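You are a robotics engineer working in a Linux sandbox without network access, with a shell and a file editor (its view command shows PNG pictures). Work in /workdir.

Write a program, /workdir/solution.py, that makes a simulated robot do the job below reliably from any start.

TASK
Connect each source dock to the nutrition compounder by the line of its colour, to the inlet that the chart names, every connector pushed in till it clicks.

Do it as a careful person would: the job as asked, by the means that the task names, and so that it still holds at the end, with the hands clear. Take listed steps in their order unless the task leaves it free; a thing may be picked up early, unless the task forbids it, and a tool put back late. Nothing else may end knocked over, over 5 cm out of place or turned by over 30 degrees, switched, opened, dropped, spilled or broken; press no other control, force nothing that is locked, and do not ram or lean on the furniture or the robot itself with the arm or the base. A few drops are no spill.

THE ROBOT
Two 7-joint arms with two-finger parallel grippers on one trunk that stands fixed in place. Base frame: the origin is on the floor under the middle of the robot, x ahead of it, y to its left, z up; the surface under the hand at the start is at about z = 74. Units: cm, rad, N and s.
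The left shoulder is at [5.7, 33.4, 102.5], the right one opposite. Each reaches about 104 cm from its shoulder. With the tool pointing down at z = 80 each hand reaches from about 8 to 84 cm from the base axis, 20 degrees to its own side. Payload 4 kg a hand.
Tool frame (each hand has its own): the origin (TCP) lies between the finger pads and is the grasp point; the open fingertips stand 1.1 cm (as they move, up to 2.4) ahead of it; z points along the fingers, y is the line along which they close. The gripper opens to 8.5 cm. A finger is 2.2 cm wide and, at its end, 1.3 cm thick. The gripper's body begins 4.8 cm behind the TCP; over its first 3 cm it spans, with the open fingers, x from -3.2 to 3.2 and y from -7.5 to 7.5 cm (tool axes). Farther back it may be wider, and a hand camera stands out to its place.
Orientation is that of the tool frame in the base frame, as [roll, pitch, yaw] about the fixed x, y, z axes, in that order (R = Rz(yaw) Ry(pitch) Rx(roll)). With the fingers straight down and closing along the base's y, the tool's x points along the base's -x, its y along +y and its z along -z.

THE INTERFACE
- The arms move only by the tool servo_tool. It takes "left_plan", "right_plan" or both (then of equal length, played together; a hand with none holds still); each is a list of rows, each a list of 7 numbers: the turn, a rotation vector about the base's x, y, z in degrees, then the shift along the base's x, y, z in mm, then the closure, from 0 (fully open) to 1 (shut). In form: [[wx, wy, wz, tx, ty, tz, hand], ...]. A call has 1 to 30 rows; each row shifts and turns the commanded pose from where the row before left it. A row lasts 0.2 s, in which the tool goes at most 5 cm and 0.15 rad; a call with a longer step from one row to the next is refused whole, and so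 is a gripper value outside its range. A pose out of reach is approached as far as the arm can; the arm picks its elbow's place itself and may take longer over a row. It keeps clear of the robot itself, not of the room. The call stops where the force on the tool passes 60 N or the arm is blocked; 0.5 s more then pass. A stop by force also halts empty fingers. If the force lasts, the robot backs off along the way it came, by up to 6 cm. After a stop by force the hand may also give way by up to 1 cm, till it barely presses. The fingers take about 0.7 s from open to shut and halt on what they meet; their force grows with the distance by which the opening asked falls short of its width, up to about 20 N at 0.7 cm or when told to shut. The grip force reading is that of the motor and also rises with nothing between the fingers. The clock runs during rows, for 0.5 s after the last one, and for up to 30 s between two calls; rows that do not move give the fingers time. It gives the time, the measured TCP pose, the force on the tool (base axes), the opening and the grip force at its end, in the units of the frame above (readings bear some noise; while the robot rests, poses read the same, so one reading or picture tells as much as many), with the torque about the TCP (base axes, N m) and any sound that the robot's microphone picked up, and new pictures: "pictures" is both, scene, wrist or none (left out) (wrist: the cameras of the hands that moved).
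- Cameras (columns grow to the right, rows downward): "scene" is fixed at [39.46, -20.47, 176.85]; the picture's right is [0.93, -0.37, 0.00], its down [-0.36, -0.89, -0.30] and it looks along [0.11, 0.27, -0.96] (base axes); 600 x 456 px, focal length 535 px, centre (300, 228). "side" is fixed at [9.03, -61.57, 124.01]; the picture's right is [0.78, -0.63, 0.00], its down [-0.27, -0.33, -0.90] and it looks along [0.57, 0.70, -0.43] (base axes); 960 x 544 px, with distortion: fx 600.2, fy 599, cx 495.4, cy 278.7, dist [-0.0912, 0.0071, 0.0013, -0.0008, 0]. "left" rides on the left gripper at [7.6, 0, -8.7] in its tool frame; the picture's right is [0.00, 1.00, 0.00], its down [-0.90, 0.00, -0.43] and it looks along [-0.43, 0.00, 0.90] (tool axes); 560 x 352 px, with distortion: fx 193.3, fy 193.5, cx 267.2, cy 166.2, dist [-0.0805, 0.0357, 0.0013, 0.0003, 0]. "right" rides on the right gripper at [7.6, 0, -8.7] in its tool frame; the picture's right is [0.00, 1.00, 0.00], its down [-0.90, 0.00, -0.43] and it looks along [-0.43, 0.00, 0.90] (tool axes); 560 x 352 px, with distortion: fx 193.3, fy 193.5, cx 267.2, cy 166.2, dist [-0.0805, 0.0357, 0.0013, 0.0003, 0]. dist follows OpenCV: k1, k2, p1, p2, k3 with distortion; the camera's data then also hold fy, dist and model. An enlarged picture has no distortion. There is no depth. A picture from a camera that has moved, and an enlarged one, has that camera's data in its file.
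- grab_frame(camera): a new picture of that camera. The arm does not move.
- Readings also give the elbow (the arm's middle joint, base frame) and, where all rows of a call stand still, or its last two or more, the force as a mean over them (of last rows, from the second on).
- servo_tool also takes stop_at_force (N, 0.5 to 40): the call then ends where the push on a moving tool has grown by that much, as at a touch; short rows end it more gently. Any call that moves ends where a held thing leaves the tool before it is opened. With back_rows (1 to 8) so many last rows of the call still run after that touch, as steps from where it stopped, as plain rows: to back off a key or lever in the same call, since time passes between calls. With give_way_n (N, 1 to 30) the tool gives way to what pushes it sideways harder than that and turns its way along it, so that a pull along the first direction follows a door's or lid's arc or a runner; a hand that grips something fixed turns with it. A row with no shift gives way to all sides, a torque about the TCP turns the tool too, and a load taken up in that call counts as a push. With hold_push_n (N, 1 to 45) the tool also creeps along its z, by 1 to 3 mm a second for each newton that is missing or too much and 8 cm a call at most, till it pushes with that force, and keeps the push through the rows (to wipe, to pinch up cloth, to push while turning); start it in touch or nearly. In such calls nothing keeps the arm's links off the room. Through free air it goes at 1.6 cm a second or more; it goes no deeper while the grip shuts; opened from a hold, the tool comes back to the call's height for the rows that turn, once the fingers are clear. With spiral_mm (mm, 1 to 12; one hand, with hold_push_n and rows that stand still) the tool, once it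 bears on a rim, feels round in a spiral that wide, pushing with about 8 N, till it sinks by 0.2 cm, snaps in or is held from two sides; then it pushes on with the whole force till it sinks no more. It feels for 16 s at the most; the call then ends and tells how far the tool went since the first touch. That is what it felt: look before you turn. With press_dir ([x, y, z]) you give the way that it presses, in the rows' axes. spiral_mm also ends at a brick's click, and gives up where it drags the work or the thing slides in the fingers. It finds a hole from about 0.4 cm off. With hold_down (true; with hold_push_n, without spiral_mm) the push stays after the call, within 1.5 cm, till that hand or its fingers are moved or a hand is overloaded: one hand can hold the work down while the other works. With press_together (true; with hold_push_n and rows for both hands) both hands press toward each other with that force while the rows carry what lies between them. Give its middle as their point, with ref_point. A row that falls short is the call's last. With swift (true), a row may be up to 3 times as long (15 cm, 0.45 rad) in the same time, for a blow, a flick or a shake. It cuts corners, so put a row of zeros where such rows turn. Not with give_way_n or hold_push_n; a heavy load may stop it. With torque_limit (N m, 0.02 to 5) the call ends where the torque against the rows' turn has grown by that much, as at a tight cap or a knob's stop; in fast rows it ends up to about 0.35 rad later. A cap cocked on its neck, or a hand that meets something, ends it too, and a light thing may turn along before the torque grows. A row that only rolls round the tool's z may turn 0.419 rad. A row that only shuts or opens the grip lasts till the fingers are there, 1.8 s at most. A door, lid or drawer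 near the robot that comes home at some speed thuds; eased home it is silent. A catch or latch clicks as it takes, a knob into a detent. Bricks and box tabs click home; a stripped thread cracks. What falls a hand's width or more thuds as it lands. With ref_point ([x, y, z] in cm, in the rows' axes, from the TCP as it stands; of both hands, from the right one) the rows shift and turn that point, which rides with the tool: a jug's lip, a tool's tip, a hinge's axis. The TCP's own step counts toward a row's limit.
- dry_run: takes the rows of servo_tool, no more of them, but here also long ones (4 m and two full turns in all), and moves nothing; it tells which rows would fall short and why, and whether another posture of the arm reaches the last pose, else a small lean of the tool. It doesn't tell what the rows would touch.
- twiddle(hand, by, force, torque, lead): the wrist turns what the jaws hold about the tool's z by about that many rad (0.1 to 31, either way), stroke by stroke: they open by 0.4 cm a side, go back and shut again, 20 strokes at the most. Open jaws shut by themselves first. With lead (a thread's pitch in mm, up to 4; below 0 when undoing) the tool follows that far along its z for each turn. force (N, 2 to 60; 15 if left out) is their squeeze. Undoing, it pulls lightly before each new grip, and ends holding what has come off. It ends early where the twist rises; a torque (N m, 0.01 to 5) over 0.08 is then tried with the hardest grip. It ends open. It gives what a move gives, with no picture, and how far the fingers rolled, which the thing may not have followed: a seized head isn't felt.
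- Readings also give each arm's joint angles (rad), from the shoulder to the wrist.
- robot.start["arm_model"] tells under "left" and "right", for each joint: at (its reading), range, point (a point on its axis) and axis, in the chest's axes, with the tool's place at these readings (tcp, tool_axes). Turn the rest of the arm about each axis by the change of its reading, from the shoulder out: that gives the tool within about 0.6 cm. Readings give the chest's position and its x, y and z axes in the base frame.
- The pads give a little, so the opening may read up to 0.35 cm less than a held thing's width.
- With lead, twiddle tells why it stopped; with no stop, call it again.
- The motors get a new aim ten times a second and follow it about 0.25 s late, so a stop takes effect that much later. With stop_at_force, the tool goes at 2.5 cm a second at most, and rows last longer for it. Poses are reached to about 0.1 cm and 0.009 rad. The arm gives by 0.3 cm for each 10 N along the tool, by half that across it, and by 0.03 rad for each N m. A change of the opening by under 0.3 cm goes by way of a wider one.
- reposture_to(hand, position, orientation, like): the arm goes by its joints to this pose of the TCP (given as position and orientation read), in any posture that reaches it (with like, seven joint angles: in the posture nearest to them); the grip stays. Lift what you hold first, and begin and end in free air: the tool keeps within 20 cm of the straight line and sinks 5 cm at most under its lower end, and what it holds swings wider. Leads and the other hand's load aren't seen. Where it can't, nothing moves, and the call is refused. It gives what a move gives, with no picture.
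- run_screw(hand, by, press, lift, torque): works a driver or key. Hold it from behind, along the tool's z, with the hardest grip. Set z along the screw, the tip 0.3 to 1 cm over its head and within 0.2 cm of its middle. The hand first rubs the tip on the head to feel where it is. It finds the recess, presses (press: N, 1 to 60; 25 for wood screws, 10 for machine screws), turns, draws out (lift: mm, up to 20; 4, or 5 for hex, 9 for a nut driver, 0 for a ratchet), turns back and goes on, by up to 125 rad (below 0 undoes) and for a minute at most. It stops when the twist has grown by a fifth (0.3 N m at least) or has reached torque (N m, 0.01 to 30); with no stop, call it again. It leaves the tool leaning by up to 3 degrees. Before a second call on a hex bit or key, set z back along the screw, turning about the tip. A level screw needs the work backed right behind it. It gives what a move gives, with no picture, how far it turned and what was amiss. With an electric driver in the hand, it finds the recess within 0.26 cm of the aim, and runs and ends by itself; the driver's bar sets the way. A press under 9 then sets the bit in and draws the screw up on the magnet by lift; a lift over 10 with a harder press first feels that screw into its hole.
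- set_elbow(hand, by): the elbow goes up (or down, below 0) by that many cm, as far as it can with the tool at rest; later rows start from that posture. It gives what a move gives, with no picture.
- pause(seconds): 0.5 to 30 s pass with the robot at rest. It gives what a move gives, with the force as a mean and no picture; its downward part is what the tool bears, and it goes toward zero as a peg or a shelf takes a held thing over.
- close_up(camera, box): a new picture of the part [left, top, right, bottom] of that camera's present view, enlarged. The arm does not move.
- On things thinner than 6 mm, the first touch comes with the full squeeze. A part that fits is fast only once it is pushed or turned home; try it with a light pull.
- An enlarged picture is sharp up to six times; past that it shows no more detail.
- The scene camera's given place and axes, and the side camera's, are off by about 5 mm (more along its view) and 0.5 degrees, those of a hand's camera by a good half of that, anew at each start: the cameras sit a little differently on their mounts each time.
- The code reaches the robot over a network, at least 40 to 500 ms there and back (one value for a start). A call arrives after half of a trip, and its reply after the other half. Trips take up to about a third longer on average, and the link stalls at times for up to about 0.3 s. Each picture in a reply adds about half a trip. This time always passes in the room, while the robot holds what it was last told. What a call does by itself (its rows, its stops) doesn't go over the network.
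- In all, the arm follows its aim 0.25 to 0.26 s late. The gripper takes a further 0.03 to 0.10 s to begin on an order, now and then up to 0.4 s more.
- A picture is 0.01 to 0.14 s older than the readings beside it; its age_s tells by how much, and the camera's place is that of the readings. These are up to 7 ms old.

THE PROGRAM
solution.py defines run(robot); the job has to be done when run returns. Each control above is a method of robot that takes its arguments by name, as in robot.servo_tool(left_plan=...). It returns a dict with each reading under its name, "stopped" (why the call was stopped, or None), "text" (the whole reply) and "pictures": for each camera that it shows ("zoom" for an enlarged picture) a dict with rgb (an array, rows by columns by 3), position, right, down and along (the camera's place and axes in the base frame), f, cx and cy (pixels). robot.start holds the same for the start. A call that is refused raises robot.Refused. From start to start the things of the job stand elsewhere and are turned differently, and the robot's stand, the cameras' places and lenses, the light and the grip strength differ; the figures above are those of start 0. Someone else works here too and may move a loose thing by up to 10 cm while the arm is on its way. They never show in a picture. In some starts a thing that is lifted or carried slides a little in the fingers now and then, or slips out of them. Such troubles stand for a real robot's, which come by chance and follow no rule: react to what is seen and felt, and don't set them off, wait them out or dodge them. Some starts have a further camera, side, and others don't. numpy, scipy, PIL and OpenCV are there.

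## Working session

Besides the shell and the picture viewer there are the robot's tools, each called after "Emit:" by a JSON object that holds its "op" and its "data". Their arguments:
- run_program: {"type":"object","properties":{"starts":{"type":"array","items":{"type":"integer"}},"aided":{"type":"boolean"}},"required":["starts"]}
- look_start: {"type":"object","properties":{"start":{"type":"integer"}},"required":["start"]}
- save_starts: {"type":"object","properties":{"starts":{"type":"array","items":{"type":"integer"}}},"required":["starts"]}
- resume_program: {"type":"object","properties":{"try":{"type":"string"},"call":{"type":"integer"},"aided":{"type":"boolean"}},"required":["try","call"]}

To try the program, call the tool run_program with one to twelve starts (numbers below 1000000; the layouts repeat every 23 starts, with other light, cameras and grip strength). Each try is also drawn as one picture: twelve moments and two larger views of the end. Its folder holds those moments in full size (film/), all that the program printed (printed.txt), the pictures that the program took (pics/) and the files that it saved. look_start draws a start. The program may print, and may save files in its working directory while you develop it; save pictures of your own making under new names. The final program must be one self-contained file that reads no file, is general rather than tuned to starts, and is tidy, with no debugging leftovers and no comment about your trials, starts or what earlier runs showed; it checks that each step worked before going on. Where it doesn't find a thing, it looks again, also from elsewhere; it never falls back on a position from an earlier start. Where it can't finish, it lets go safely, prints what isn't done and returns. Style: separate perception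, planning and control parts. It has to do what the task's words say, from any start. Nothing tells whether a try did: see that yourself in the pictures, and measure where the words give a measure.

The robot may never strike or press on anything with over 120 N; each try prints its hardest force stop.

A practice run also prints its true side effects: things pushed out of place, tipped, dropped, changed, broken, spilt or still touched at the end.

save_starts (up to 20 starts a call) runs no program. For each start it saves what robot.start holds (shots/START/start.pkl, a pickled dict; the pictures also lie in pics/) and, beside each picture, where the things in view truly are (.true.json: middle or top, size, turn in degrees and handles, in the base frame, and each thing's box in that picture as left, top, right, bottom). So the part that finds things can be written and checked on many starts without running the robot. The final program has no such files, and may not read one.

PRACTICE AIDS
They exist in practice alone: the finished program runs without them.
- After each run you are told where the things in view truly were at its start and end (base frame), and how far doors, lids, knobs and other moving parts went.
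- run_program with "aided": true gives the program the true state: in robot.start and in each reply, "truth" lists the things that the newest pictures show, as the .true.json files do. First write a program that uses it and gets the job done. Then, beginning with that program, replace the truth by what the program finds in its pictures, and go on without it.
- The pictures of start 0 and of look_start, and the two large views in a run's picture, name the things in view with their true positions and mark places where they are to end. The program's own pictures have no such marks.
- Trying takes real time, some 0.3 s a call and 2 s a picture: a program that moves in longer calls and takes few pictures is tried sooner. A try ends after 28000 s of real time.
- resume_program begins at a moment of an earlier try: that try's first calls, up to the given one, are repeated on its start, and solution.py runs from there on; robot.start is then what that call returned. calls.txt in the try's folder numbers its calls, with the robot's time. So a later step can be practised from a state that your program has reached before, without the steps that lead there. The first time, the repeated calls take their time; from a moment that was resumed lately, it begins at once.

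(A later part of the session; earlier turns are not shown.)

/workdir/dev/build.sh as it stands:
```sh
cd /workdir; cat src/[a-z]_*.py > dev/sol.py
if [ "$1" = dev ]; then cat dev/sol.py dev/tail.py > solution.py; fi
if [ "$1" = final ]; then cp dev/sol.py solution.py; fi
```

```bash
cd /workdir; cat src/a_head.py src/b_view.py; cat dev/tail.py
```

```text
"""Connects each source dock to the nutrition compounder by the line of its colour.

The hand cameras measure the sockets and read the chart. Each line is then laid out in a lane of
its own and plugged in, inlet end first. Lengths are in cm, forces in N, named angles in degrees.
"""
from collections import Counter
from contextlib import suppress
from dataclasses import dataclass, replace
from functools import cached_property
from itertools import permutations, product

import cv2
import numpy as np
from scipy import ndimage
from scipy.optimize import least_squares
from scipy.spatial import cKDTree
from scipy.spatial.transform import Rotation

# ---------------------------------------------------------------------------------------------
# The equipment
# ---------------------------------------------------------------------------------------------

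HUES = {"red": (340, 20), "yellow": (32, 68), "green": (100, 162), "blue": (198, 240)}
TUBE_SATURATION = {"red": 0.2, "yellow": 0.2, "green": 0.13, "blue": 0.16}     # at the least
SIDES = {"left": 1, "right": -1}
UP = np.array([0.0, 0.0, 1.0])
CIRCLE = np.array([(np.cos(a), np.sin(a)) for a in np.radians(np.arange(0, 360, 10))])

SOCKET_LENGTH = 1.5
SOCKET = ([(0.0, 1.07), (SOCKET_LENGTH, 1.07)],)
SOCKET_HEIGHT = 5.0                    # of its axis over the table
DOCK_SIZE = 7.0
DOCK_SEEN_AT = 2.0                     # height of the middle of what its bottle leaves in view
TUBE_RADIUS = 0.25
BODY_RADIUS = 0.75
BODY_LENGTH = 2.7
# A connector's convex parts as (place along the axis, radius), from the shoulder that seats.
CONNECTOR = ([(0.0, 0.76), (-2.4, 0.76), (-2.85, 0.5)], [(-2.85, 0.48), (-3.25, 0.42)])
RESTING_RIMS = np.array([(1.1, 0.3), (0.0, 0.75), (-2.4, 0.75)])
# The rims seen of a held connector as (place along the axis, radius, angles from the top).
HELD_RIMS = ((-0.03, 0.75, range(5, 75, 10)), (-2.4, 0.75, range(95, 140, 10)),
             (-3.3, 0.4, [90]), (-3.6, 0.38, [90, 110]))

CAMERA_IN_TOOL = np.array([7.6, 0.0, -8.7])
PAD_HALF_WIDTH = 1.1
FINGER_THICKNESS = 1.3
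PAD_REACH = 2.35                       # of the nearly shut fingertips beyond the TCP
STROKE = 8.5
CONNECTOR_GAP, TUBE_GAP = 2.7, 1.7     # between the fingers as they go down
# Points on the outside of the half open gripper, from slices (least x, most x, half width, z).
GRIPPER = np.array([(x, y, z) for *xs, half_width, z in
                    ((-1.1, 1.1, 2.7, 2.35), (-1.1, 1.1, 2.7, 0.0), (-1.4, 1.4, 4.5, -2.0),
                     (-2.0, 2.0, 7.5, -3.7), (-5.5, 9.8, 4.5, -8.6))
                    for x in xs for y in np.linspace(-half_width, half_width, 7)])


def unit(v):
    return v / np.linalg.norm(v, axis=-1, keepdims=True)


def apart(a, b):
    return np.linalg.norm(a - b, axis=-1)


def heading_vector(yaw, pitch=0.0):
    yaw, pitch = np.radians([yaw, pitch])
    return np.array([np.cos(yaw) * np.cos(pitch), np.sin(yaw) * np.cos(pitch), np.sin(pitch)])


def heading_of(v):
    return float(np.degrees(np.arctan2(v[1], v[0])))


def pitch_of(v):
    return float(np.degrees(np.arcsin(unit(v)[2])))


def wrap(angle):
    return (angle + 180.0) % 360.0 - 180.0


def tool_axes(tilt, yaw=0.0, roll=0.0):
    """Axes of a tool that points down, leant forward by tilt, rolled sideways and turned by yaw."""
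    turn = Rotation.from_euler("ZXY", [yaw, roll, -tilt], degrees=True)
    return turn.as_matrix() @ np.diag([-1.0, 1.0, -1.0])


# ---------------------------------------------------------------------------------------------
# Perception
# ---------------------------------------------------------------------------------------------

class View:
    """An undistorted picture; mount is the camera's true shift and turn from its given pose."""

    def __init__(self, picture, hand, mount=np.zeros(6)):
        self.picture, self.hand = picture, hand
        given = np.array([picture["right"], picture["down"], picture["along"]])
        self.origin = np.asarray(picture["position"]) + mount[:3] @ given
        self.axes = Rotation.from_rotvec(mount[3:]).as_matrix() @ given
        self.focal = picture["f"]
        self.centre = np.array([picture["cx"], picture["cy"]]) - 0.5

    @cached_property
    def rgb(self):
        """The picture, balanced so that its greyish parts are grey."""
        rgb = cv2.GaussianBlur(self.picture["rgb"].astype(np.float32), (0, 0), 0.7)
        high, low = rgb.max(2), rgb.min(2)
        grey = rgb[(high - low < 0.35 * high) & (low > 25) & (high < 250)]
        if len(grey) < 100:
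            return rgb
        gain = np.median(grey.mean(1, keepdims=True) / grey, axis=0)
        return np.minimum(rgb * gain, 255 * gain.min()).astype(np.float32)

    @cached_property
    def saturation(self):
        return saturation(self.rgb)

    def project(self, points):
        local = (points - self.origin) @ self.axes.T
        return self.centre + self.focal * local[..., :2] / np.maximum(local[..., 2:], 1e-3)

    def ray(self, pixels):
        return unit((pixels - self.centre) / self.focal @ self.axes[:2] + self.axes[2])

    def at_height(self, pixels, z):
        rays = self.ray(pixels)
        return self.origin + rays * (z - self.origin[2]) / np.minimum(rays[..., 2:], -1e-3)

    def pixels_per_cm(self, points):
        return self.focal / ((points - self.origin) @ self.axes[2])

    def sample(self, points):
        """The colours seen at a grid of points; black where they are out of view."""
        pixels = self.project(points).astype(np.float32)
        return cv2.remap(self.rgb, pixels[..., 0], pixels[..., 1], cv2.INTER_LINEAR)


class Plane:
    """A raster of cells on a plane, spanning +-half_size along its two axes."""

    def __init__(self, middle, across, down, half_size, cells_per_cm):
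        self.scale = cells_per_cm
        self.steps = np.array([across, down]) / cells_per_cm
        self.corner = middle - half_size[0] * across - half_size[1] * down
        columns, rows = (np.arange(round(2 * half * cells_per_cm) + 1) for half in half_size)
        self.points = self.point(np.stack(np.meshgrid(columns, rows), axis=-1))

    def point(self, cell):
        return self.corner + cell @ self.steps


def pick(image, pixels):
    """The values of a one-channel image between its pixels."""
    return ndimage.map_coordinates(image, [pixels[..., 1], pixels[..., 0]], float, 1, "nearest")


def saturation(rgb):
    high = rgb.max(-1)
    return (high - rgb.min(-1)) / (high + 4.0)


def colour_mask(rgb, colour, least_saturation):
    low, high = HUES[colour]
    hue = cv2.cvtColor(rgb, cv2.COLOR_RGB2HSV)[..., 0]
    return ((hue - low) % 360 < (high - low) % 360) & (saturation(rgb) > least_saturation)


def colourfulness(rgb, colour):
    return saturation(rgb) * colour_mask(rgb, colour, 0.0)


def thick_parts(mask, radius):
    """What remains of a mask where a disc of this radius (in cells) fits into it."""
    core = ndimage.distance_transform_edt(mask) > radius
    return ndimage.distance_transform_edt(~core) <= radius if core.any() else core


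def blobs(mask, least_area=1):
    """The connected parts of a mask, largest first, each as an array of (column, row)."""
    labels, _ = ndimage.label(mask)
    parts = [np.argwhere(labels[box] == i + 1)[:, ::-1] + [box[1].start, box[0].start]
             for i, box in enumerate(ndimage.find_objects(labels))]
    return sorted((part for part in parts if len(part) >= least_area), key=len, reverse=True)


def thinned(points, spacing):
    """One of the points in each cell of a level grid."""
    cells = np.round(points[:, :2] / spacing) @ [1, 1j]
    return points[np.unique(cells, return_index=True)[1]]


def distances(points, others):
    """From each point to the nearest of the others."""
    return cKDTree(others).query(points)[0] if len(others) else np.full(len(points), np.inf)


def long_axis(points):
    return np.linalg.svd(points - points.mean(0), full_matrices=False)[2][0]


def triangulate(origins, rays):
    """The point nearest to some rays, and its largest distance from them."""
    normal = [np.eye(3) - np.outer(ray, ray) for ray in rays]
    point = np.linalg.lstsq(sum(normal), sum(n @ o for n, o in zip(normal, origins)), rcond=None)[0]
    return point, max(np.linalg.norm(n @ (point - o)) for n, o in zip(normal, origins))


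def silhouettes(view, parts, origin, axis):
    """The outline of each convex part of a turned solid, as corners and outward side normals."""
    side = unit(np.array([axis[1], -axis[0], 0.0]))
    ring = CIRCLE @ np.array([side, unit(UP - axis[2] * axis)])
    outlines = []
    for part in parts:
        pixels = view.project(np.vstack([origin + s * axis + r * ring for s, r in part]))
        corners = pixels[cv2.convexHull(pixels.astype(np.float32), returnPoints=False)[:, 0]]
        outlines.append((corners, unit(np.roll(corners, -1, 0) - corners)[:, ::-1] * [1, -1]))
    return outlines


def distance_outside(outlines, pixels):
    return np.min([(pixels @ normals.T - (corners * normals).sum(1)).max(1)
                   for corners, normals in outlines], axis=0)


def find_edges(image, outlines, reach):
    """Where the image falls most steeply across the outlines, and by how much."""
    steps = np.arange(-reach - 4, reach + 4, 0.25)
    paths = []
    for corners, normals in outlines:
        loop = np.vstack([corners, corners[0]])
        run = np.append(0, np.cumsum(np.linalg.norm(np.diff(loop, axis=0), axis=1)))
        at = np.linspace(0, run[-1], 60, endpoint=False)
        points = np.column_stack([np.interp(at, run, values) for values in loop.T])
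        across = normals[np.searchsorted(run, at, "right") - 1]
        free = distance_outside(outlines, points) > -0.1
        paths.append(points[free, None] + across[free, None] * steps[:, None])
    paths = np.vstack(paths)
    falls = -ndimage.gaussian_filter1d(pick(image, paths), 4.0, order=1) * (np.abs(steps) <= reach)
    best = np.arange(len(falls)), (falls * (1 - 0.5 * (steps / reach) ** 2)).argmax(1)
    return paths[best], falls[best]


def fit_solid(view, image, parts, place, spread, reaches):
    """Fits a solid that is bright in the image. place(x) gives its origin and axis, where x is
    expected within about spread of zero. Returns x and the share of the outline that is met."""
    spread = np.asarray(spread)
    x = np.zeros(len(spread))
    pixels_per_cm = view.pixels_per_cm(place(x)[0])
    for reach in reaches:
        edges, falls = find_edges(image, silhouettes(view, parts, *place(x)), reach * pixels_per_cm)
        weights = np.clip(falls / (0.5 * np.percentile(falls, 75) + 1e-9), 0, 1)
        slack = max(0.7, 0.25 * reach * pixels_per_cm)

        def misses(x):
            return distance_outside(silhouettes(view, parts, *place(x)), edges) / slack

        x = least_squares(lambda x: np.append(weights * np.arctan(misses(x)), x / spread),
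                          x, x_scale=spread, max_nfev=12, ftol=1e-3).x
    return x, np.mean((np.abs(misses(x)) < 2) & (weights > 0.3))




# ======== development wrapper ========
import pickle as _pk, time as _tm, traceback as _tb
_LOG = None; _DATA = []; _RIG = []
def _log(*a):
    global _LOG
    if _LOG is None: _LOG = open('dbg.txt', 'w')
    t = _RIG[0].readings.get('time') if _RIG else 0
    print('%6.1f' % t, *a, file=_LOG); _LOG.flush()
np.set_printoptions(precision=2, suppress=True, linewidth=200)
def _truth(colour=None):
    if 'truth' not in _RIG[0].robot.start: return None
    T = _RIG[0].robot.grab_frame(camera='scene')['truth']
    return [t for t in T if colour is None or t['name'] == colour + ' connector']
def _wrap(owner, name, after):
    f = owner[name] if isinstance(owner, dict) else getattr(owner, name)
    def g(*a, **k):
        t = _tm.process_time(); r = f(*a, **k); after(r, _tm.process_time() - t, *a, **k); return r
    if isinstance(owner, dict): owner[name] = g
    else: setattr(owner, name, g)
_G = globals()
def _call(r, dt, rig, control, **k):
    if not _RIG: _RIG.append(rig)
    _RIG[0].n = getattr(_RIG[0], 'n', 0) + 1
    if control == 'close_up':
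        _RIG[0].truth = r.get('truth'); _log('  #%d zoom' % _RIG[0].n, k); return
    h = k.get('hand') or ('left' if 'left_plan' in k else 'right')
    _log('  #%d' % _RIG[0].n, control[:5], h[0], len(k.get(h + '_plan', [])), r[h + '_position'], 'F', r[h + '_ft_force'], 'o', r[h + '_opening'], 'q', np.array(r[h + '_joint angles']), r['stopped'] or '', r.get('heard') or '')
_wrap(Rig, 'call', _call)
def _keep(kind, **k): _DATA.append(dict(kind=kind, t=_RIG[0].readings['time'], **k))
def _v(view): return (view.picture, view.hand, getattr(view, '_m', np.zeros(6)))
_vi = View.__init__
def _vinit(self, picture, hand, mount=np.zeros(6)): _vi(self, picture, hand, mount); self._m = mount
View.__init__ = _vinit
_wrap(_G, 'find_docks', lambda r, dt, views: (_log('DOCKS', r and (r.middle, r.yaw)), _keep('docks', views=[_v(v) for v in views])))
_wrap(_G, 'measure_station', lambda r, dt, views, rough: (_log('STATION %.1fs' % dt, r and (r[0].sockets, r[1])), _keep('cal', views=[_v(v) for v in views], rough=rough.sockets, sockets=r and r[0].sockets)))
_wrap(_G, 'read_chart', lambda r, dt, view, st, n: (_log('CHART', r), _keep('chart', view=_v(view), numerals=n, result=r)))
def _lines(r, dt, views, st):
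    _log('LINES %.1fs' % dt, *['%s%s' % (c[0] + '*' * l.covered + '@' * int(l.looped), [(*st.locate(n.middle)[:2].round().astype(int).tolist(), round(heading_of(n.axis))) for n in l.connectors]) for c, l in r.items()])
    _keep('lines', views=[_v(v) for v in views], lines={c: (l.points.astype('f4'), [(n.shoulder, n.axis) for n in l.connectors], l.covered) for c, l in r.items()})
_wrap(_G, 'find_lines', _lines)
def _step(r, dt, pl, lines):
    st = pl.station
    d = None if r is None else (st.locate(r.path[0].position), st.locate(r.path[-1].position), r.anchored) if isinstance(r, Shift) else (st.locate(r.connector.shoulder), r.socket)
    _log('STEP %.1fs' % dt, r and (type(r).__name__, r.colour, r.hand), d); _DATA[-1]['step'] = r and (type(r).__name__, r.colour, r.hand, d); _DATA[-1]['seated'] = set(pl.seated)
_wrap(Planner, 'next_step', _step)
def _cmp(n, colour):
    T = [t for t in (getattr(_RIG[0], 'truth', None) or []) if t['name'] == colour + ' connector']
    if not T: return None, ''
    c = n.shoulder - 0.9 * n.axis; t = min(T, key=lambda t: np.linalg.norm(t['centre'] - c))
    return t, ('ERR', c - t['centre'], 'yaw %.1f' % wrap(heading_of(n.axis) - t['yaw'] - 90), 'pitch %.1f true %.0f' % (np.degrees(np.arcsin(n.axis[2])), t['tilt'] - 90))
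def _fit(kind):
    def f(r, dt, view, colour, guess):
        t, e = _cmp(r, colour)
        _log(kind.upper(), colour, 'met %.2f' % r.score, 'moved', r.shoulder - guess.shoulder, 'pitch %.1f' % np.degrees(np.arcsin(r.axis[2])), *e)
        _keep(kind, view=_v(view), colour=colour, guess=(guess.shoulder, guess.axis), result=(r.shoulder, r.axis, r.score), truth=t)
    return f
_wrap(_G, 'fit_lying', _fit('lying')); _wrap(_G, 'fit_held', _fit('held'))
_wrap(_G, 'seat_gap', lambda r, dt, view, st, socket, colour: (_log('GAP', socket, colour, r and round(r, 2)), _keep('gap', view=_v(view), socket=socket, colour=colour, result=r)))
_wrap(Arm, 'push_home', lambda r, dt, arm, seat, d, e: _log('PUSH', np.array(r), 'snaps', arm.rig.times_heard('snap'), 'grip', arm.reading('grasp_force'), 'left to go', seat.position - arm.pose.position))
_si = Setback.__init__
Setback.__init__ = lambda self, *a: (_si(self, *a), _log('SETBACK', *a))[0]
_run = run
def run(robot):
    try: _run(robot)
    except Exception: _log(_tb.format_exc()); raise
    finally: _pk.dump(_DATA, open('data.pkl', 'wb'))
_OPT = {}
```

```bash
cd /workdir; cat src/c_station.py src/d_lines.py
```

```text
class Station:
    """The sockets' mouths by name: a colour for a dock, an index from the left for an inlet."""

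    def __init__(self, sockets):
        self.sockets = sockets
        mouths = np.array(list(sockets.values()))
        self.middle = mouths.mean(0)
        row = np.append(long_axis(mouths[:, :2]), 0.0)
        self.left = row * np.sign(row[1])
        self.inward = np.cross(self.left, UP)
        self.yaw = heading_of(self.inward)
        self.table = self.middle[2] - SOCKET_HEIGHT
        places = self.locate(mouths)
        self.half_width = np.abs(places[:, 1]).max() + DOCK_SIZE / 2
        self.unevenness = np.abs(places[:, ::2] - [0, SOCKET_HEIGHT]).max()

    def point(self, inward, left, height):
        """The point that lies so far from the middle of the row of sockets, and over the table."""
        return self.middle + inward * self.inward + left * self.left + (height - SOCKET_HEIGHT) * UP

    def locate(self, points):
        """The inverse of point."""
        axes = np.array([self.inward, self.left, UP])
        return (points - self.middle) @ axes.T + SOCKET_HEIGHT * UP

    def lateral(self, name):
        return self.locate(self.sockets[name])[1]

    def set_back(self, point, inward):
        """The point, moved away from the station if it is nearer to it than inward."""
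        return point + min(0, inward - self.locate(point)[0]) * self.inward

    def front(self, cells_per_cm):
        """An upright raster through the mouths of the sockets."""
        return Plane(self.middle, -self.left, -UP, (36.0, 7.0), cells_per_cm)


def find_docks(views):
    """A rough station from the four coloured docks, or None."""
    middles = {}
    for colour in HUES:
        sights = []
        for view in views:
            found = blobs(thick_parts(colour_mask(view.rgb, colour, 0.4), view.focal / 55))
            if found:
                sights.append((view.origin, view.ray(found[0].mean(0))))
        if len(sights) < 2:
            return None
        middles[colour], miss = triangulate(*zip(*sights))
        if miss > 2.5:
            return None
    docks = Station(middles)
    if docks.unevenness > 3:
        return None
    shift = -docks.inward * (DOCK_SIZE / 2 + SOCKET_LENGTH) + UP * (SOCKET_HEIGHT - DOCK_SEEN_AT)
    return Station({colour: middle + shift for colour, middle in middles.items()})


def find_sockets(view, station):
    """Pixels of the sockets' mouths by name; inlets only if the view shows them all."""
    front = station.front(8)
    white = view.rgb.min(2)
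    flat = view.sample(front.points).min(2)
    response = (ndimage.gaussian_filter(flat, 0.7 * front.scale)
                - ndimage.gaussian_filter(flat, 1.3 * front.scale))
    peaks = (response == ndimage.maximum_filter(response, 2 * front.scale)) & (response > 3)
    peaks &= np.abs(front.points[..., 2] - station.middle[2]) < 4.5
    circle = CIRCLE @ np.array([station.left, UP])
    found, inlets = {}, []
    for peak in front.points[peaks]:
        inside, outside = view.sample(peak + circle * [[[0.7]], [[1.7]]]).min(2)
        if np.percentile(outside, 60) > 0.75 * np.median(inside):
            continue

        def place(x):
            middle = peak + x @ [station.left, UP, unit(peak - view.origin)]
            return middle - station.inward * SOCKET_LENGTH / 2, station.inward

        x, met = fit_solid(view, np.sqrt(white), SOCKET, place, [0.5, 0.5, 1.5], (0.6, 0.3, 0.15))
        mouth = place(x)[0]
        bore, rim, around = view.sample(mouth + circle * [[[0.25]], [[0.8]], [[1.4]]])
        if met < 0.7 or rim.min() <= 0.6 * np.median(rim) or bore.min() > 0.8 * np.median(rim):
            continue
        colours = [name for name in HUES if colour_mask(around[None], name, 0.4).mean() > 0.4]
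        if colours:
            found[colours[0]] = view.project(mouth)
        else:
            inlets.append((-station.locate(peak)[1], view.project(mouth)))
    inlets.sort(key=lambda inlet: inlet[0])
    if len(inlets) == len(HUES) and np.ptp(np.diff([place for place, _ in inlets])) < 0.8:
        found.update(enumerate(pixel for _, pixel in inlets))
    return found


def adjust(sightings):
    """The sockets' mouths and camera mounts that best explain some sightings, each of them
    (view, name, pixel), and by how many pixels each is missed; None if there are too few."""
    names, guess = [*HUES, *range(len(HUES))], []
    for name in names:
        sights = [(view.origin, view.ray(pixel)) for view, seen, pixel in sightings if seen == name]
        if len(sights) < 3:
            return None
        guess.append(triangulate(*zip(*sights))[0])
    views = {view for view, _, _ in sightings}
    if any(sum(view.hand == hand for view in views) < 4 for hand in SIDES):
        return None
    spread = np.tile([0.25, 0.25, 0.45, 0.005, 0.005, 0.005], len(SIDES))

    def unpack(x):
        mounts = dict(zip(SIDES, (x[:len(spread)] * spread).reshape(-1, 6)))
        return dict(zip(names, x[len(spread):].reshape(-1, 3))), mounts

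    def misses(x):
        mouths, mounts = unpack(x)
        mounted = {view: View(view.picture, view.hand, mounts[view.hand]) for view in views}
        return np.array([mounted[view].project(mouths[name]) - at for view, name, at in sightings])

    x = least_squares(lambda x: np.append(0.4 * x[:len(spread)], misses(x)),
                      np.append(0 * spread, guess), loss="soft_l1", f_scale=0.3).x
    return *unpack(x), np.linalg.norm(misses(x), axis=1)


def measure_station(views, rough):
    """The exact station and both camera mounts, without the sightings that don't fit; or None."""
    sightings = [(view, *seen) for view in views for seen in find_sockets(view, rough).items()]
    while result := adjust(sightings):
        mouths, mounts, misses = result
        if misses.max() < 1.5:
            station = Station(mouths)
            return (station, mounts) if station.unevenness < 0.3 else None
        del sightings[misses.argmax()]
    return None


def glyph_shape(ink, cells):
    """A glyph resampled so that its size and slant don't matter, as a unit vector."""
    middle, spread = cells.mean(0), np.cov(cells.T)
    slant = spread[0, 1] / spread[1, 1]
    across, down = np.meshgrid(*[np.linspace(-2.2, 2.2, 22)] * 2)
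    rows = down * np.sqrt(spread[1, 1])
    columns = across * np.sqrt(spread[0, 0] - slant * spread[0, 1]) + slant * rows
    shape = ndimage.map_coordinates(ink, [rows + middle[1], columns + middle[0]], order=1).ravel()
    return unit(shape - shape.mean())


def inlet_numerals(views, station):
    """The shape of the light numeral over each inlet, or None."""
    shapes = []
    for index in range(len(HUES)):
        middle = station.sockets[index] + SOCKET_LENGTH * station.inward + 2.75 * UP
        view = max(views, key=lambda view: unit(middle - view.origin) @ station.inward)
        ink = view.sample(Plane(middle, -station.left, -UP, (1.6, 1.45), 16).points).min(2)
        found = blobs(ink > np.percentile(ink, [10, 95]).mean(), 100)
        if not found:
            return None
        shapes.append(glyph_shape(ndimage.gaussian_filter(ink, 2.0), found[0]))
    return np.array(shapes)


def chart_labels(view, station):
    """An upright picture of what is behind the station, the cells of the chart's labels in it
    by colour (four blobs alike, one under the other) and the chart's middle; or None."""
    behind = Plane(station.point(22, 0, 17), -station.left, -UP, (32, 20), 16)
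    rgb = view.sample(behind.points)
    options = [blobs(ndimage.binary_fill_holes(colour_mask(rgb, colour, 0.3)), 300)[:4]
               for colour in HUES]

    def unlikeness(labels):
        middles = np.array([cells.mean(0) for cells in labels])
        length = np.mean([np.ptp(cells[:, 0]) for cells in labels])
        return np.ptp(middles[:, 0]) / length + np.ptp(np.log([len(cells) for cells in labels]))

    best = min(product(*options), key=unlikeness, default=None)
    if best is None or unlikeness(best) > 0.9:
        return None
    middle = np.mean([cells[cells[:, 0].argmax()] for cells in best], axis=0)
    return rgb, dict(zip(HUES, best)), behind.point(middle)


def row_numeral(rgb, label):
    """The shape of the dark glyph that follows the first word to the right of a label, or None."""
    along = long_axis(label.astype(float))
    along *= np.sign(along[0])
    down = np.array([-along[1], along[0]])
    offsets = label - label.mean(0)
    height, end = np.ptp(offsets @ down), (offsets @ along).max()
    columns, rows = np.meshgrid(np.arange(200) / 40, np.arange(-22, 23) / 40)
    cells = label.mean(0) + end * along + height * np.dstack([columns, rows]) @ [along, down]
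    strip = cv2.remap(rgb.max(2), cells.astype(np.float32), None, cv2.INTER_LINEAR)
    ink = np.median(strip[:, :120]) - strip
    glyphs = [glyph for glyph in blobs(ink > 0.5 * np.percentile(ink[:, :120], 98))
              if 15 < np.ptp(glyph[:, 1]) < 36]
    glyphs.sort(key=lambda glyph: glyph[:, 0].min())
    for before, glyph in zip(glyphs, glyphs[1:]):
        size, start = np.ptp(glyph[:, 1]), glyph[:, 0].min()
        if start - before[:, 0].max() > 0.3 * size and start - glyphs[0][:, 0].min() > 2.5 * size:
            return glyph_shape(ink, glyph)
    return None


def read_chart(view, station, numerals):
    """The inlet that the chart names for each colour, by matching numerals; or None.
    One numeral may be hidden, since each inlet is named once."""
    chart = chart_labels(view, station)
    if chart is None:
        return None
    rgb, labels, _ = chart
    likeness = np.zeros((len(labels), len(numerals)))
    for row, label in zip(likeness, labels.values()):
        shape = row_numeral(rgb, label)
        if shape is not None and (numerals @ shape).max() > 0.7:
            row[:] = numerals @ shape
    rows = range(len(labels))
    best, second = sorted(permutations(rows), key=lambda order: -likeness[rows, order].sum())[:2]
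    lead = likeness[rows, best].sum() - likeness[rows, second].sum()
    unread = np.sum(likeness[rows, best] < 0.7)
    return dict(zip(labels, best)) if unread <= 1 and lead > 0.1 else None


@dataclass
class Connector:
    shoulder: np.ndarray
    axis: np.ndarray
    score: float = 0.0

    @property
    def middle(self):
        return self.shoulder - BODY_LENGTH / 2 * self.axis


@dataclass
class Line:
    """What is seen of a line: its points, taken to lie on the table, and its loose connectors."""
    points: np.ndarray
    connectors: list
    covered: bool
    looped: bool


def on_open_table(view, station, points):
    """Which points lie on the work surface and are not behind the station in this view."""
    where, eye = station.locate(points), station.locate(view.origin)
    share = (SOCKET_LENGTH - eye[0]) / np.maximum(where[..., 0] - eye[0], 1e-3)
    passing = (eye[1] + share * (where[..., 1] - eye[1])) * np.sign(where[..., 1])
    beside = np.minimum(passing, np.abs(where[..., 1])) > station.half_width + 1.2
    within = (np.abs(where[..., 1]) < 70) & (where[..., 0] > -50) & (where[..., 0] < 20)
    return within & ((where[..., 0] < SOCKET_LENGTH - 1.0) | beside)


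def guess_connector(view, vivid, tinted, middle):
    """The lying connector near a point that best explains a vivid body and a tinted tube."""
    axes = CIRCLE @ np.eye(3)[:2]
    across = unit(np.cross(axes, middle - view.origin))
    shifts = np.linspace(-0.9, 0.9, 7)

    def share(mask, places, offsets):
        s, t = np.array(list(product(places, offsets))).T
        along = (shifts[:, None] + s)[:, None, :, None] * axes[:, None]
        pixels = view.project(middle + along + t[:, None] * across[:, None])
        return pick(mask, pixels).mean(-1)

    body = (-1.0, -0.3, 0.4, 1.1)
    scores = (share(vivid, body, (-0.5, 0.5)) - 0.6 * share(vivid, body, (-1.15, 1.15))
              + 0.5 * share(tinted, (-2.0, -2.6, -3.2, -3.8), (0.0,))
              - 0.5 * share(vivid, (2.1, 2.7), (-0.3, 0.3))
              - 0.3 * share(vivid, (-2.3, -2.9), (-0.8, 0.8)))
    scores = ndimage.gaussian_filter(scores, 0.5, mode=("nearest", "wrap"))
    shift, turn = np.unravel_index(scores.argmax(), scores.shape)
    shoulder = middle + (shifts[shift] + BODY_LENGTH / 2) * axes[turn]
    return Connector(shoulder, axes[turn], scores.max())


def find_connectors(view, station, colour, tinted):
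    """The connectors that lie on the table, as the thick and vivid places in a line's mask."""
    vivid = tinted & (view.saturation > 0.25)
    thickness = ndimage.gaussian_filter(ndimage.distance_transform_edt(vivid), 1.0)
    pixels = np.argwhere(vivid & (thickness == ndimage.maximum_filter(thickness, 5)))[:, ::-1]
    middles = view.at_height(pixels, station.table + BODY_RADIUS)
    radii = thickness[pixels[:, 1], pixels[:, 0]] / view.pixels_per_cm(middles)
    plugs = np.array([[mouth - back * station.inward for back in range(1, 8)]
                      for mouth in station.sockets.values()])
    plugs = plugs[colour_mask(view.sample(plugs), colour, 0.25)[:, 1]].reshape(-1, 3)
    free = distances(pixels, view.project(plugs)) > 1.3 * view.pixels_per_cm(middles)
    middles = middles[free & (radii > 0.5) & (radii < 1.6) & on_open_table(view, station, middles)]
    guesses = [guess_connector(view, vivid, tinted, middle) for middle in middles]
    return [guess for guess in guesses if guess.score > 0.9]


def distinct(connectors_by_view):
    """The best sighting of each connector, best first; views may differ a little on its place."""
    sightings = [(view, one) for view, seen in enumerate(connectors_by_view) for one in seen]
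    kept = []
    for view, one in sorted(sightings, key=lambda sighting: -sighting[1].score):
        if all(apart(one.middle, other.middle) > (1.8 if view == at else 4) for at, other in kept):
            kept.append((view, one))
    return [one for _, one in kept]


def count_cuts(mask, others):
    """How often a line is cut in two by other lines lying across it."""
    joined, _ = ndimage.label(ndimage.binary_dilation(mask | others, iterations=2))
    homes = [joined[piece[0, 1], piece[0, 0]] for piece in blobs(ndimage.binary_dilation(mask), 30)]
    return len(homes) - len(set(homes))


def has_loop(mask):
    return np.sum(ndimage.binary_fill_holes(mask) & ~mask) > 150


def lines_in_view(view, station):
    masks, points = {}, {}
    for colour in HUES:
        mask = colour_mask(view.rgb, colour, 0.11) & (view.rgb.max(2) > 30)
        pieces = [piece for piece in blobs(mask, 12)
                  if np.percentile(pick(view.saturation, piece), 95) > TUBE_SATURATION[colour]]
        pixels = np.vstack([np.empty((0, 2), int), *pieces])
        seen = view.at_height(pixels, station.table + TUBE_RADIUS)
        keep = on_open_table(view, station, seen)
        masks[colour] = np.zeros_like(mask)
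        masks[colour][pixels[keep, 1], pixels[keep, 0]] = True
        points[colour] = seen[keep]
    everything = np.any(list(masks.values()), axis=0)
    return {colour: Line(points[colour], find_connectors(view, station, colour, mask),
                         count_cuts(mask, everything) > 0, has_loop(mask))
            for colour, mask in masks.items()}


def without_specks(points):
    company = cKDTree(thinned(points, 1.0)).query_ball_point(points, 6.0, return_length=True)
    return points[company > 8]


def find_lines(views, station):
    """The lines by colour, as some views show them together."""
    sightings = [lines_in_view(view, station) for view in views]
    lines = {}
    for colour in HUES:
        parts = [sighting[colour] for sighting in sightings]
        fullest = max(parts, key=lambda part: len(thinned(part.points, 2.0)))
        connectors = distinct([part.connectors for part in parts])
        points = without_specks(thinned(np.vstack([part.points for part in parts]), 0.2))
        lines[colour] = replace(fullest, points=points, connectors=connectors[:2])
    return lines


def fit_lying(view, colour, guess):
    """The exact place of a connector on the table, where its tube may tip it onto its nose."""
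    image = colourfulness(view.rgb, colour)
    along, radius = RESTING_RIMS.T

    def fit_from(yaw, pitch, pitch_spread):
        def place(x):
            axis = heading_vector(yaw + x[2], pitch + x[3])
            height = max(radius * np.hypot(*axis[:2]) - (along + BODY_LENGTH / 2) * axis[2])
            pixel = view.project(guess.middle + [x[0], x[1], 0])
            middle = view.at_height(pixel, guess.middle[2] - BODY_RADIUS + height)
            return middle + BODY_LENGTH / 2 * axis, axis

        spread = [0.4, 0.4, 15, pitch_spread]
        x, met = fit_solid(view, image, CONNECTOR, place, spread, (0.5, 0.25, 0.12))
        return Connector(*place(x), met)

    yaw = heading_of(guess.axis)
    level = fit_from(yaw, 0, 0.1)
    if level.score > 0.93:
        return level
    tipped = [fit_from(yaw + turn, pitch, 8) for turn in range(-50, 51, 25) for pitch in (-15, -35)]
    return max(level, *tipped, key=lambda connector: connector.score)


def fit_held(view, colour, expected):
    """The exact place of a connector between the fingers, where it may have slid and tipped.
    It is found by those of its rims that the fingers leave in view."""
    chroma = np.ptp(view.rgb, axis=2) * colour_mask(view.rgb, colour, 0.0)
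    chroma = ndimage.gaussian_filter(chroma, 1.2) / (np.percentile(chroma, 97) + 1e-6)
    left = np.cross(UP, expected.axis)
    moves = np.array([expected.axis, UP, left])
    along, radius, angle = np.array([(s, r, np.radians(side * a)) for s, r, angles in HELD_RIMS
                                     for a in angles for side in (-1, 1)]).T[..., None]

    def rate(middle, reach, steps):
        """A grid of changes (slide, rise, shift, pitch), their likelihood and the best contrast."""
        changes = middle + np.array(list(product(*map(np.linspace, -reach, reach, steps))))
        pitch = np.radians(changes[:, None, 3:])
        axes = np.cos(pitch) * expected.axis + np.sin(pitch) * UP
        centres = expected.middle + changes[:, None, :3] @ moves + (along + BODY_LENGTH / 2) * axes
        outward = np.cos(angle) * np.cross(axes, left) + np.sin(angle) * left
        pixels = view.project(np.array([centres + (radius + e) * outward for e in (-0.06, 0.06)]))
        inside, outside = pick(chroma, pixels).mean(-1)
        best = max((inside - outside).max(), 1e-6)
        unusual = np.log1p((changes / [0.4, 0.25, 0.1, 8]) ** 2).sum(1)
        return changes, 64 * (inside - outside) / best - 4 * unusual, best

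    changes, likelihood, _ = rate([-0.3, 0, 0, 0], np.array([1.3, 0.7, 0.08, 24]), (27, 15, 3, 17))
    changes, likelihood, contrast = rate(changes[likelihood.argmax()],
                                         np.array([0.4, 0.25, 0.08, 4]), (17, 21, 5, 9))
    slide, rise, _, pitch = np.average(changes, 0, np.exp(likelihood - likelihood.max()))
    axis = heading_vector(heading_of(expected.axis), pitch)
    middle = expected.middle + slide * expected.axis + rise * UP
    return Connector(middle + BODY_LENGTH / 2 * axis, axis, contrast)


def seat_gap(view, station, socket, colour):
    """How far the connector in a socket stands off from its seat; None if there is none."""
    mouth = station.sockets[socket]
    to_camera = view.origin - mouth
    top = mouth + BODY_RADIUS * unit(to_camera - to_camera @ station.inward * station.inward)
    gaps = np.arange(-0.8, 4.5, 0.02)
    coloured = colour_mask(view.sample(top - gaps[None, :, None] * station.inward), colour, 0.25)[0]
    ahead = np.lib.stride_tricks.sliding_window_view(coloured, round(BODY_LENGTH / 0.02))
    starts = np.flatnonzero(ahead[:, :12].all(1) & (ahead.mean(1) > 0.7))
    bare = np.flatnonzero(~coloured[:60])
    starts = starts[starts > bare[0]] if len(bare) else starts
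    return gaps[starts[0]] if len(starts) else None
```

```bash
cd /workdir; sh dev/build.sh dev; tail -3 solution.py; cat dev/lg.sh
```

```text
    except Exception: _log(_tb.format_exc()); raise
    finally: _pk.dump(_DATA, open('data.pkl', 'wb'))
_OPT = {}
grep -v '  #' /workdir/runs/$1/dbg.txt | grep -E "${2:-LINES|STEP|HELD|PUSH|SETB|LYING}" | sed 's/array//g; s/moved \[[^]]*\]//; s/ left to go.*//; s/  */ /g; s/, *2\.[0-9]*\])/])/g' | cut -c1-${3:-140}
```

Emit:
{"op": "run_program", "data": {"starts": [100,101,102,103,104,105]}}

```text
start 100: the program ran to its end; ended at 664 s after 371 calls; force stops 0; side effects: none; picture: runs/022_start100/film.png
truly, at the start (base frame, cm): yellow line middle [50.1, -14.5, 74.3]; yellow connector middle [58.3, -4.1, 74.7], turned -70.0 degrees; yellow connector middle [63.1, -17.2, 74.7], turned -70.0 degrees; red line middle [57.5, 16.1, 74.3]; red connector middle [66.4, 26.0, 74.7], turned -73.0 degrees; red connector middle [70.3, 12.6, 74.7], turned -74.0 degrees; green line middle [49.8, -28.9, 74.3]; green connector middle [61.5, -22.7, 74.7], turned -94.0 degrees; green connector middle [60.6, -36.7, 74.7], turned -94.0 degrees; blue line middle [52.6, 7.1, 74.5]; blue connector middle [64.4, 13.4, 74.8], turned -90.0 degrees; blue connector middle [63.1, 2.4, 74.7], turned -74.0 degrees; saline bottle middle [76.2, -17.0, 87.9], turned -90.0 degrees; sterile water bottle middle [76.2, -25.5, 87.9], turned -90.0 degrees; amino acid bottle middle [76.3, 25.5, 87.9], turned -90.0 degrees; glucose bottle middle [76.3, 17.0, 87.9], turned -90.0 degrees
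truly, at the end (base frame, cm): yellow line middle [60.0, 13.7, 77.4]; yellow connector middle [70.2, 25.5, 79.0], turned -89.0 degrees; yellow connector middle [70.1, 2.2, 79.0], turned -90.0 degrees; red line middle [59.7, 7.2, 76.6]; red connector middle [70.1, 17.0, 79.0], turned -89.0 degrees; red connector middle [70.1, -2.2, 79.0], turned -90.0 degrees; green line middle [60.2, -5.1, 77.0]; green connector middle [70.1, 6.6, 79.0], turned -89.0 degrees; green connector middle [70.1, -17.0, 78.9], turned -90.0 degrees; blue line middle [59.6, -16.0, 76.8]; blue connector middle [70.1, -6.6, 79.0], turned -90.0 degrees; blue connector middle [70.1, -25.5, 79.0], turned -90.0 degrees
All eight connectors have clicked in.

start 101: the program ran to its end; ended at 682 s after 381 calls; force stops 0; side effects: none; picture: runs/022_start101/film.png
truly, at the start (base frame, cm): yellow line middle [50.9, -9.0, 74.4]; yellow connector middle [63.4, -5.2, 74.8], turned -106.0 degrees; yellow connector middle [60.2, -18.8, 74.7], turned -105.0 degrees; red line middle [61.7, 35.4, 74.3]; red connector middle [74.9, 33.6, 74.7], turned -129.0 degrees; red connector middle [66.1, 22.8, 74.7], turned -129.0 degrees; green line middle [56.1, -28.1, 74.3]; green connector middle [67.4, -21.1, 74.7], turned -90.0 degrees; green connector middle [67.4, -35.1, 74.7], turned -90.0 degrees; blue line middle [50.7, 1.7, 74.5]; blue connector middle [58.6, 12.0, 74.7], turned -70.0 degrees; blue connector middle [64.0, -0.8, 74.8], turned -71.0 degrees; saline bottle middle [76.2, -17.0, 87.9], turned -90.0 degrees; sterile water bottle middle [76.2, -25.5, 87.9], turned -90.0 degrees; glucose bottle middle [76.3, 17.0, 87.9], turned -90.0 degrees; amino acid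 bottle middle [76.3, 25.5, 87.9], turned -90.0 degrees
truly, at the end (base frame, cm): yellow line middle [60.1, 13.7, 77.0]; yellow connector middle [70.1, 25.5, 78.9], turned -90.0 degrees; yellow connector middle [70.1, 2.2, 79.0], turned -90.0 degrees; red line middle [59.6, 7.3, 76.7]; red connector middle [70.1, 17.0, 79.0], turned -90.0 degrees; red connector middle [70.1, -2.2, 79.0], turned -90.0 degrees; green line middle [60.3, -5.2, 76.7]; green connector middle [70.1, 6.6, 78.9], turned -90.0 degrees; green connector middle [70.1, -17.0, 79.0], turned -90.0 degrees; blue line middle [59.6, -16.0, 76.8]; blue connector middle [70.1, -6.6, 79.0], turned -90.0 degrees; blue connector middle [70.1, -25.5, 79.0], turned -90.0 degrees
All eight connectors have clicked in.

start 102: the program ran to its end; ended at 641 s after 370 calls; force stops 0; side effects: none; picture: runs/022_start102/film.png
truly, at the start (base frame, cm): yellow line middle [51.9, -17.6, 74.3]; yellow connector middle [65.1, -15.4, 74.7], turned -112.0 degrees; yellow connector middle [59.7, -28.3, 74.7], turned -112.0 degrees; red line middle [54.2, 15.3, 74.3]; red connector middle [60.2, 27.2, 74.7], turned -59.0 degrees; red connector middle [67.5, 15.2, 74.7], turned -59.0 degrees; green line middle [49.3, -33.4, 74.4]; green connector middle [56.0, -22.1, 74.8], turned -63.0 degrees; green connector middle [62.7, -34.4, 74.7], turned -63.0 degrees; blue line middle [48.7, 0.0, 74.3]; blue connector middle [61.5, 3.6, 74.7], turned -106.0 degrees; blue connector middle [57.7, -9.8, 74.7], turned -106.0 degrees; saline bottle middle [76.2, -27.0, 87.9], turned -90.0 degrees; sterile water bottle middle [76.2, -35.5, 87.9], turned -90.0 degrees; amino acid bottle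 middle [76.3, 15.5, 87.9], turned -90.0 degrees; glucose bottle middle [76.3, 7.0, 87.9], turned -90.0 degrees
truly, at the end (base frame, cm): yellow line middle [60.0, 3.7, 77.4]; yellow connector middle [70.1, 15.5, 79.0], turned -90.0 degrees; yellow connector middle [70.1, -7.8, 79.0], turned -90.0 degrees; red line middle [59.6, -2.6, 76.8]; red connector middle [70.2, 7.0, 79.0], turned -90.0 degrees; red connector middle [70.1, -12.2, 79.0], turned -91.0 degrees; green line middle [60.1, -15.1, 77.2]; green connector middle [70.1, -3.4, 79.0], turned -90.0 degrees; green connector middle [70.1, -27.0, 79.0], turned -91.0 degrees; blue line middle [59.5, -26.0, 77.0]; blue connector middle [70.1, -16.6, 79.0], turned -90.0 degrees; blue connector middle [70.1, -35.5, 79.0], turned -90.0 degrees
All eight connectors have clicked in.

start 103: the program ran to its end; ended at 730 s after 386 calls; force stops 0; side effects: none; picture: runs/022_start103/film.png
truly, at the start (base frame, cm): yellow line middle [56.3, 2.9, 74.3]; yellow connector middle [68.5, 8.2, 74.7], turned -98.0 degrees; yellow connector middle [66.5, -5.6, 74.7], turned -98.0 degrees; red line middle [43.3, 21.1, 74.5]; red connector middle [49.5, 32.7, 74.7], turned -60.0 degrees; red connector middle [56.8, 20.7, 74.8], turned -62.0 degrees; green line middle [56.3, -36.6, 74.3]; green connector middle [67.5, -29.4, 74.7], turned -89.0 degrees; green connector middle [67.8, -43.4, 74.7], turned -89.0 degrees; blue line middle [51.3, 18.2, 74.4]; blue connector middle [64.6, 18.7, 74.7], turned -119.0 degrees; blue connector middle [57.7, 6.6, 74.8], turned -119.0 degrees; amino acid bottle middle [76.3, 25.5, 87.9], turned -90.0 degrees; glucose bottle middle [76.3, 17.0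, 87.9], turned -90.0 degrees; saline bottle middle [76.3, -17.0, 87.9], turned -90.0 degrees; sterile water bottle middle [76.3, -25.5, 87.9], turned -90.0 degrees
truly, at the end (base frame, cm): yellow line middle [60.0, 13.7, 77.3]; yellow connector middle [70.1, 25.5, 79.0], turned -90.0 degrees; yellow connector middle [70.2, 2.2, 79.0], turned -90.0 degrees; red line middle [59.7, 7.3, 76.6]; red connector middle [70.1, 17.0, 79.0], turned -90.0 degrees; red connector middle [70.1, -2.2, 79.0], turned -90.0 degrees; green line middle [60.2, -5.0, 77.0]; green connector middle [70.1, 6.6, 79.0], turned -90.0 degrees; green connector middle [70.1, -17.0, 79.0], turned -90.0 degrees; blue line middle [59.4, -16.5, 77.7]; blue connector middle [70.1, -25.5, 78.9], turned 90.0 degrees; blue connector middle [70.1, -6.6, 79.0], turned -89.0 degrees
All eight connectors have clicked in.

start 104: the program ran to its end; ended at 701 s after 389 calls; force stops 0; side effects: none; picture: runs/022_start104/film.png
truly, at the start (base frame, cm): yellow line middle [46.2, -4.2, 74.3]; yellow connector middle [55.9, 4.9, 74.8], turned -79.0 degrees; yellow connector middle [58.7, -8.8, 74.7], turned -79.0 degrees; red line middle [54.8, 15.7, 74.3]; red connector middle [64.3, 25.0, 74.7], turned -77.0 degrees; red connector middle [67.4, 11.3, 74.7], turned -77.0 degrees; green line middle [49.3, -28.9, 74.3]; green connector middle [62.3, -26.1, 74.7], turned -110.0 degrees; green connector middle [57.6, -39.3, 74.7], turned -110.0 degrees; blue line middle [53.3, 10.5, 74.4]; blue connector middle [65.1, 16.7, 74.7], turned -99.0 degrees; blue connector middle [62.9, 2.9, 74.7], turned -99.0 degrees; saline bottle middle [76.2, -17.0, 87.9], turned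 -90.0 degrees; sterile water bottle middle [76.2, -25.5, 87.9], turned -90.0 degrees; glucose bottle middle [76.3, 17.0, 87.9], turned -90.0 degrees; amino acid bottle middle [76.3, 25.5, 87.9], turned -90.0 degrees
truly, at the end (base frame, cm): yellow line middle [60.1, 13.7, 77.2]; yellow connector middle [70.2, 25.5, 79.0], turned -90.0 degrees; yellow connector middle [70.1, 2.2, 79.0], turned -90.0 degrees; red line middle [59.7, 7.3, 76.5]; red connector middle [70.2, 17.0, 79.0], turned -90.0 degrees; red connector middle [70.1, -2.2, 79.0], turned -90.0 degrees; green line middle [60.2, -5.1, 77.0]; green connector middle [70.1, 6.6, 79.0], turned -90.0 degrees; green connector middle [70.1, -17.0, 79.0], turned -90.0 degrees; blue line middle [60.1, -17.0, 77.0]; blue connector middle [70.1, -6.6, 79.0], turned -90.0 degrees; blue connector middle [70.1, -25.5, 79.0], turned -90.0 degrees
All eight connectors have clicked in.

start 105: the program ran to its end; ended at 797 s after 382 calls; force stops 0; side effects: none; picture: runs/022_start105/film.png
truly, at the start (base frame, cm): yellow line middle [49.3, 2.1, 74.4]; yellow connector middle [57.7, 12.6, 74.8], turned -69.0 degrees; yellow connector middle [62.3, -0.8, 74.7], turned -71.0 degrees; red line middle [42.5, 22.3, 74.4]; red connector middle [53.5, 31.6, 74.7], turned -76.0 degrees; red connector middle [53.8, 15.6, 74.8], turned -87.0 degrees; green line middle [64.1, -27.8, 74.3]; green connector middle [70.5, -16.2, 74.7], turned -60.0 degrees; green connector middle [77.4, -28.3, 74.7], turned -60.0 degrees; blue line middle [54.3, 16.1, 74.3]; blue connector middle [67.5, 17.8, 74.7], turned -114.0 degrees; blue connector middle [61.6, 5.0, 74.7], turned -115.0 degrees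; saline bottle middle [76.2, -12.0, 87.9], turned -90.0 degrees; sterile water bottle middle [76.2, -20.5, 87.9], turned -90.0 degrees; glucose bottle middle [76.3, 22.0, 87.9], turned -90.0 degrees; amino acid bottle middle [76.3, 30.5, 87.9], turned -90.0 degrees
truly, at the end (base frame, cm): yellow line middle [60.1, 18.7, 77.2]; yellow connector middle [70.2, 30.5, 79.0], turned -89.0 degrees; yellow connector middle [70.1, 7.2, 79.0], turned -90.0 degrees; red line middle [59.6, 12.2, 76.8]; red connector middle [70.1, 22.0, 79.0], turned -89.0 degrees; red connector middle [70.1, 2.8, 79.0], turned -90.0 degrees; green line middle [60.3, -0.1, 76.8]; green connector middle [70.1, 11.6, 79.0], turned -90.0 degrees; green connector middle [70.1, -12.0, 79.0], turned -90.0 degrees; blue line middle [59.6, -11.0, 76.8]; blue connector middle [70.1, -1.6, 79.0], turned -90.0 degrees; blue connector middle [70.1, -20.5, 79.0], turned -90.0 degrees
All eight connectors have clicked in.
```

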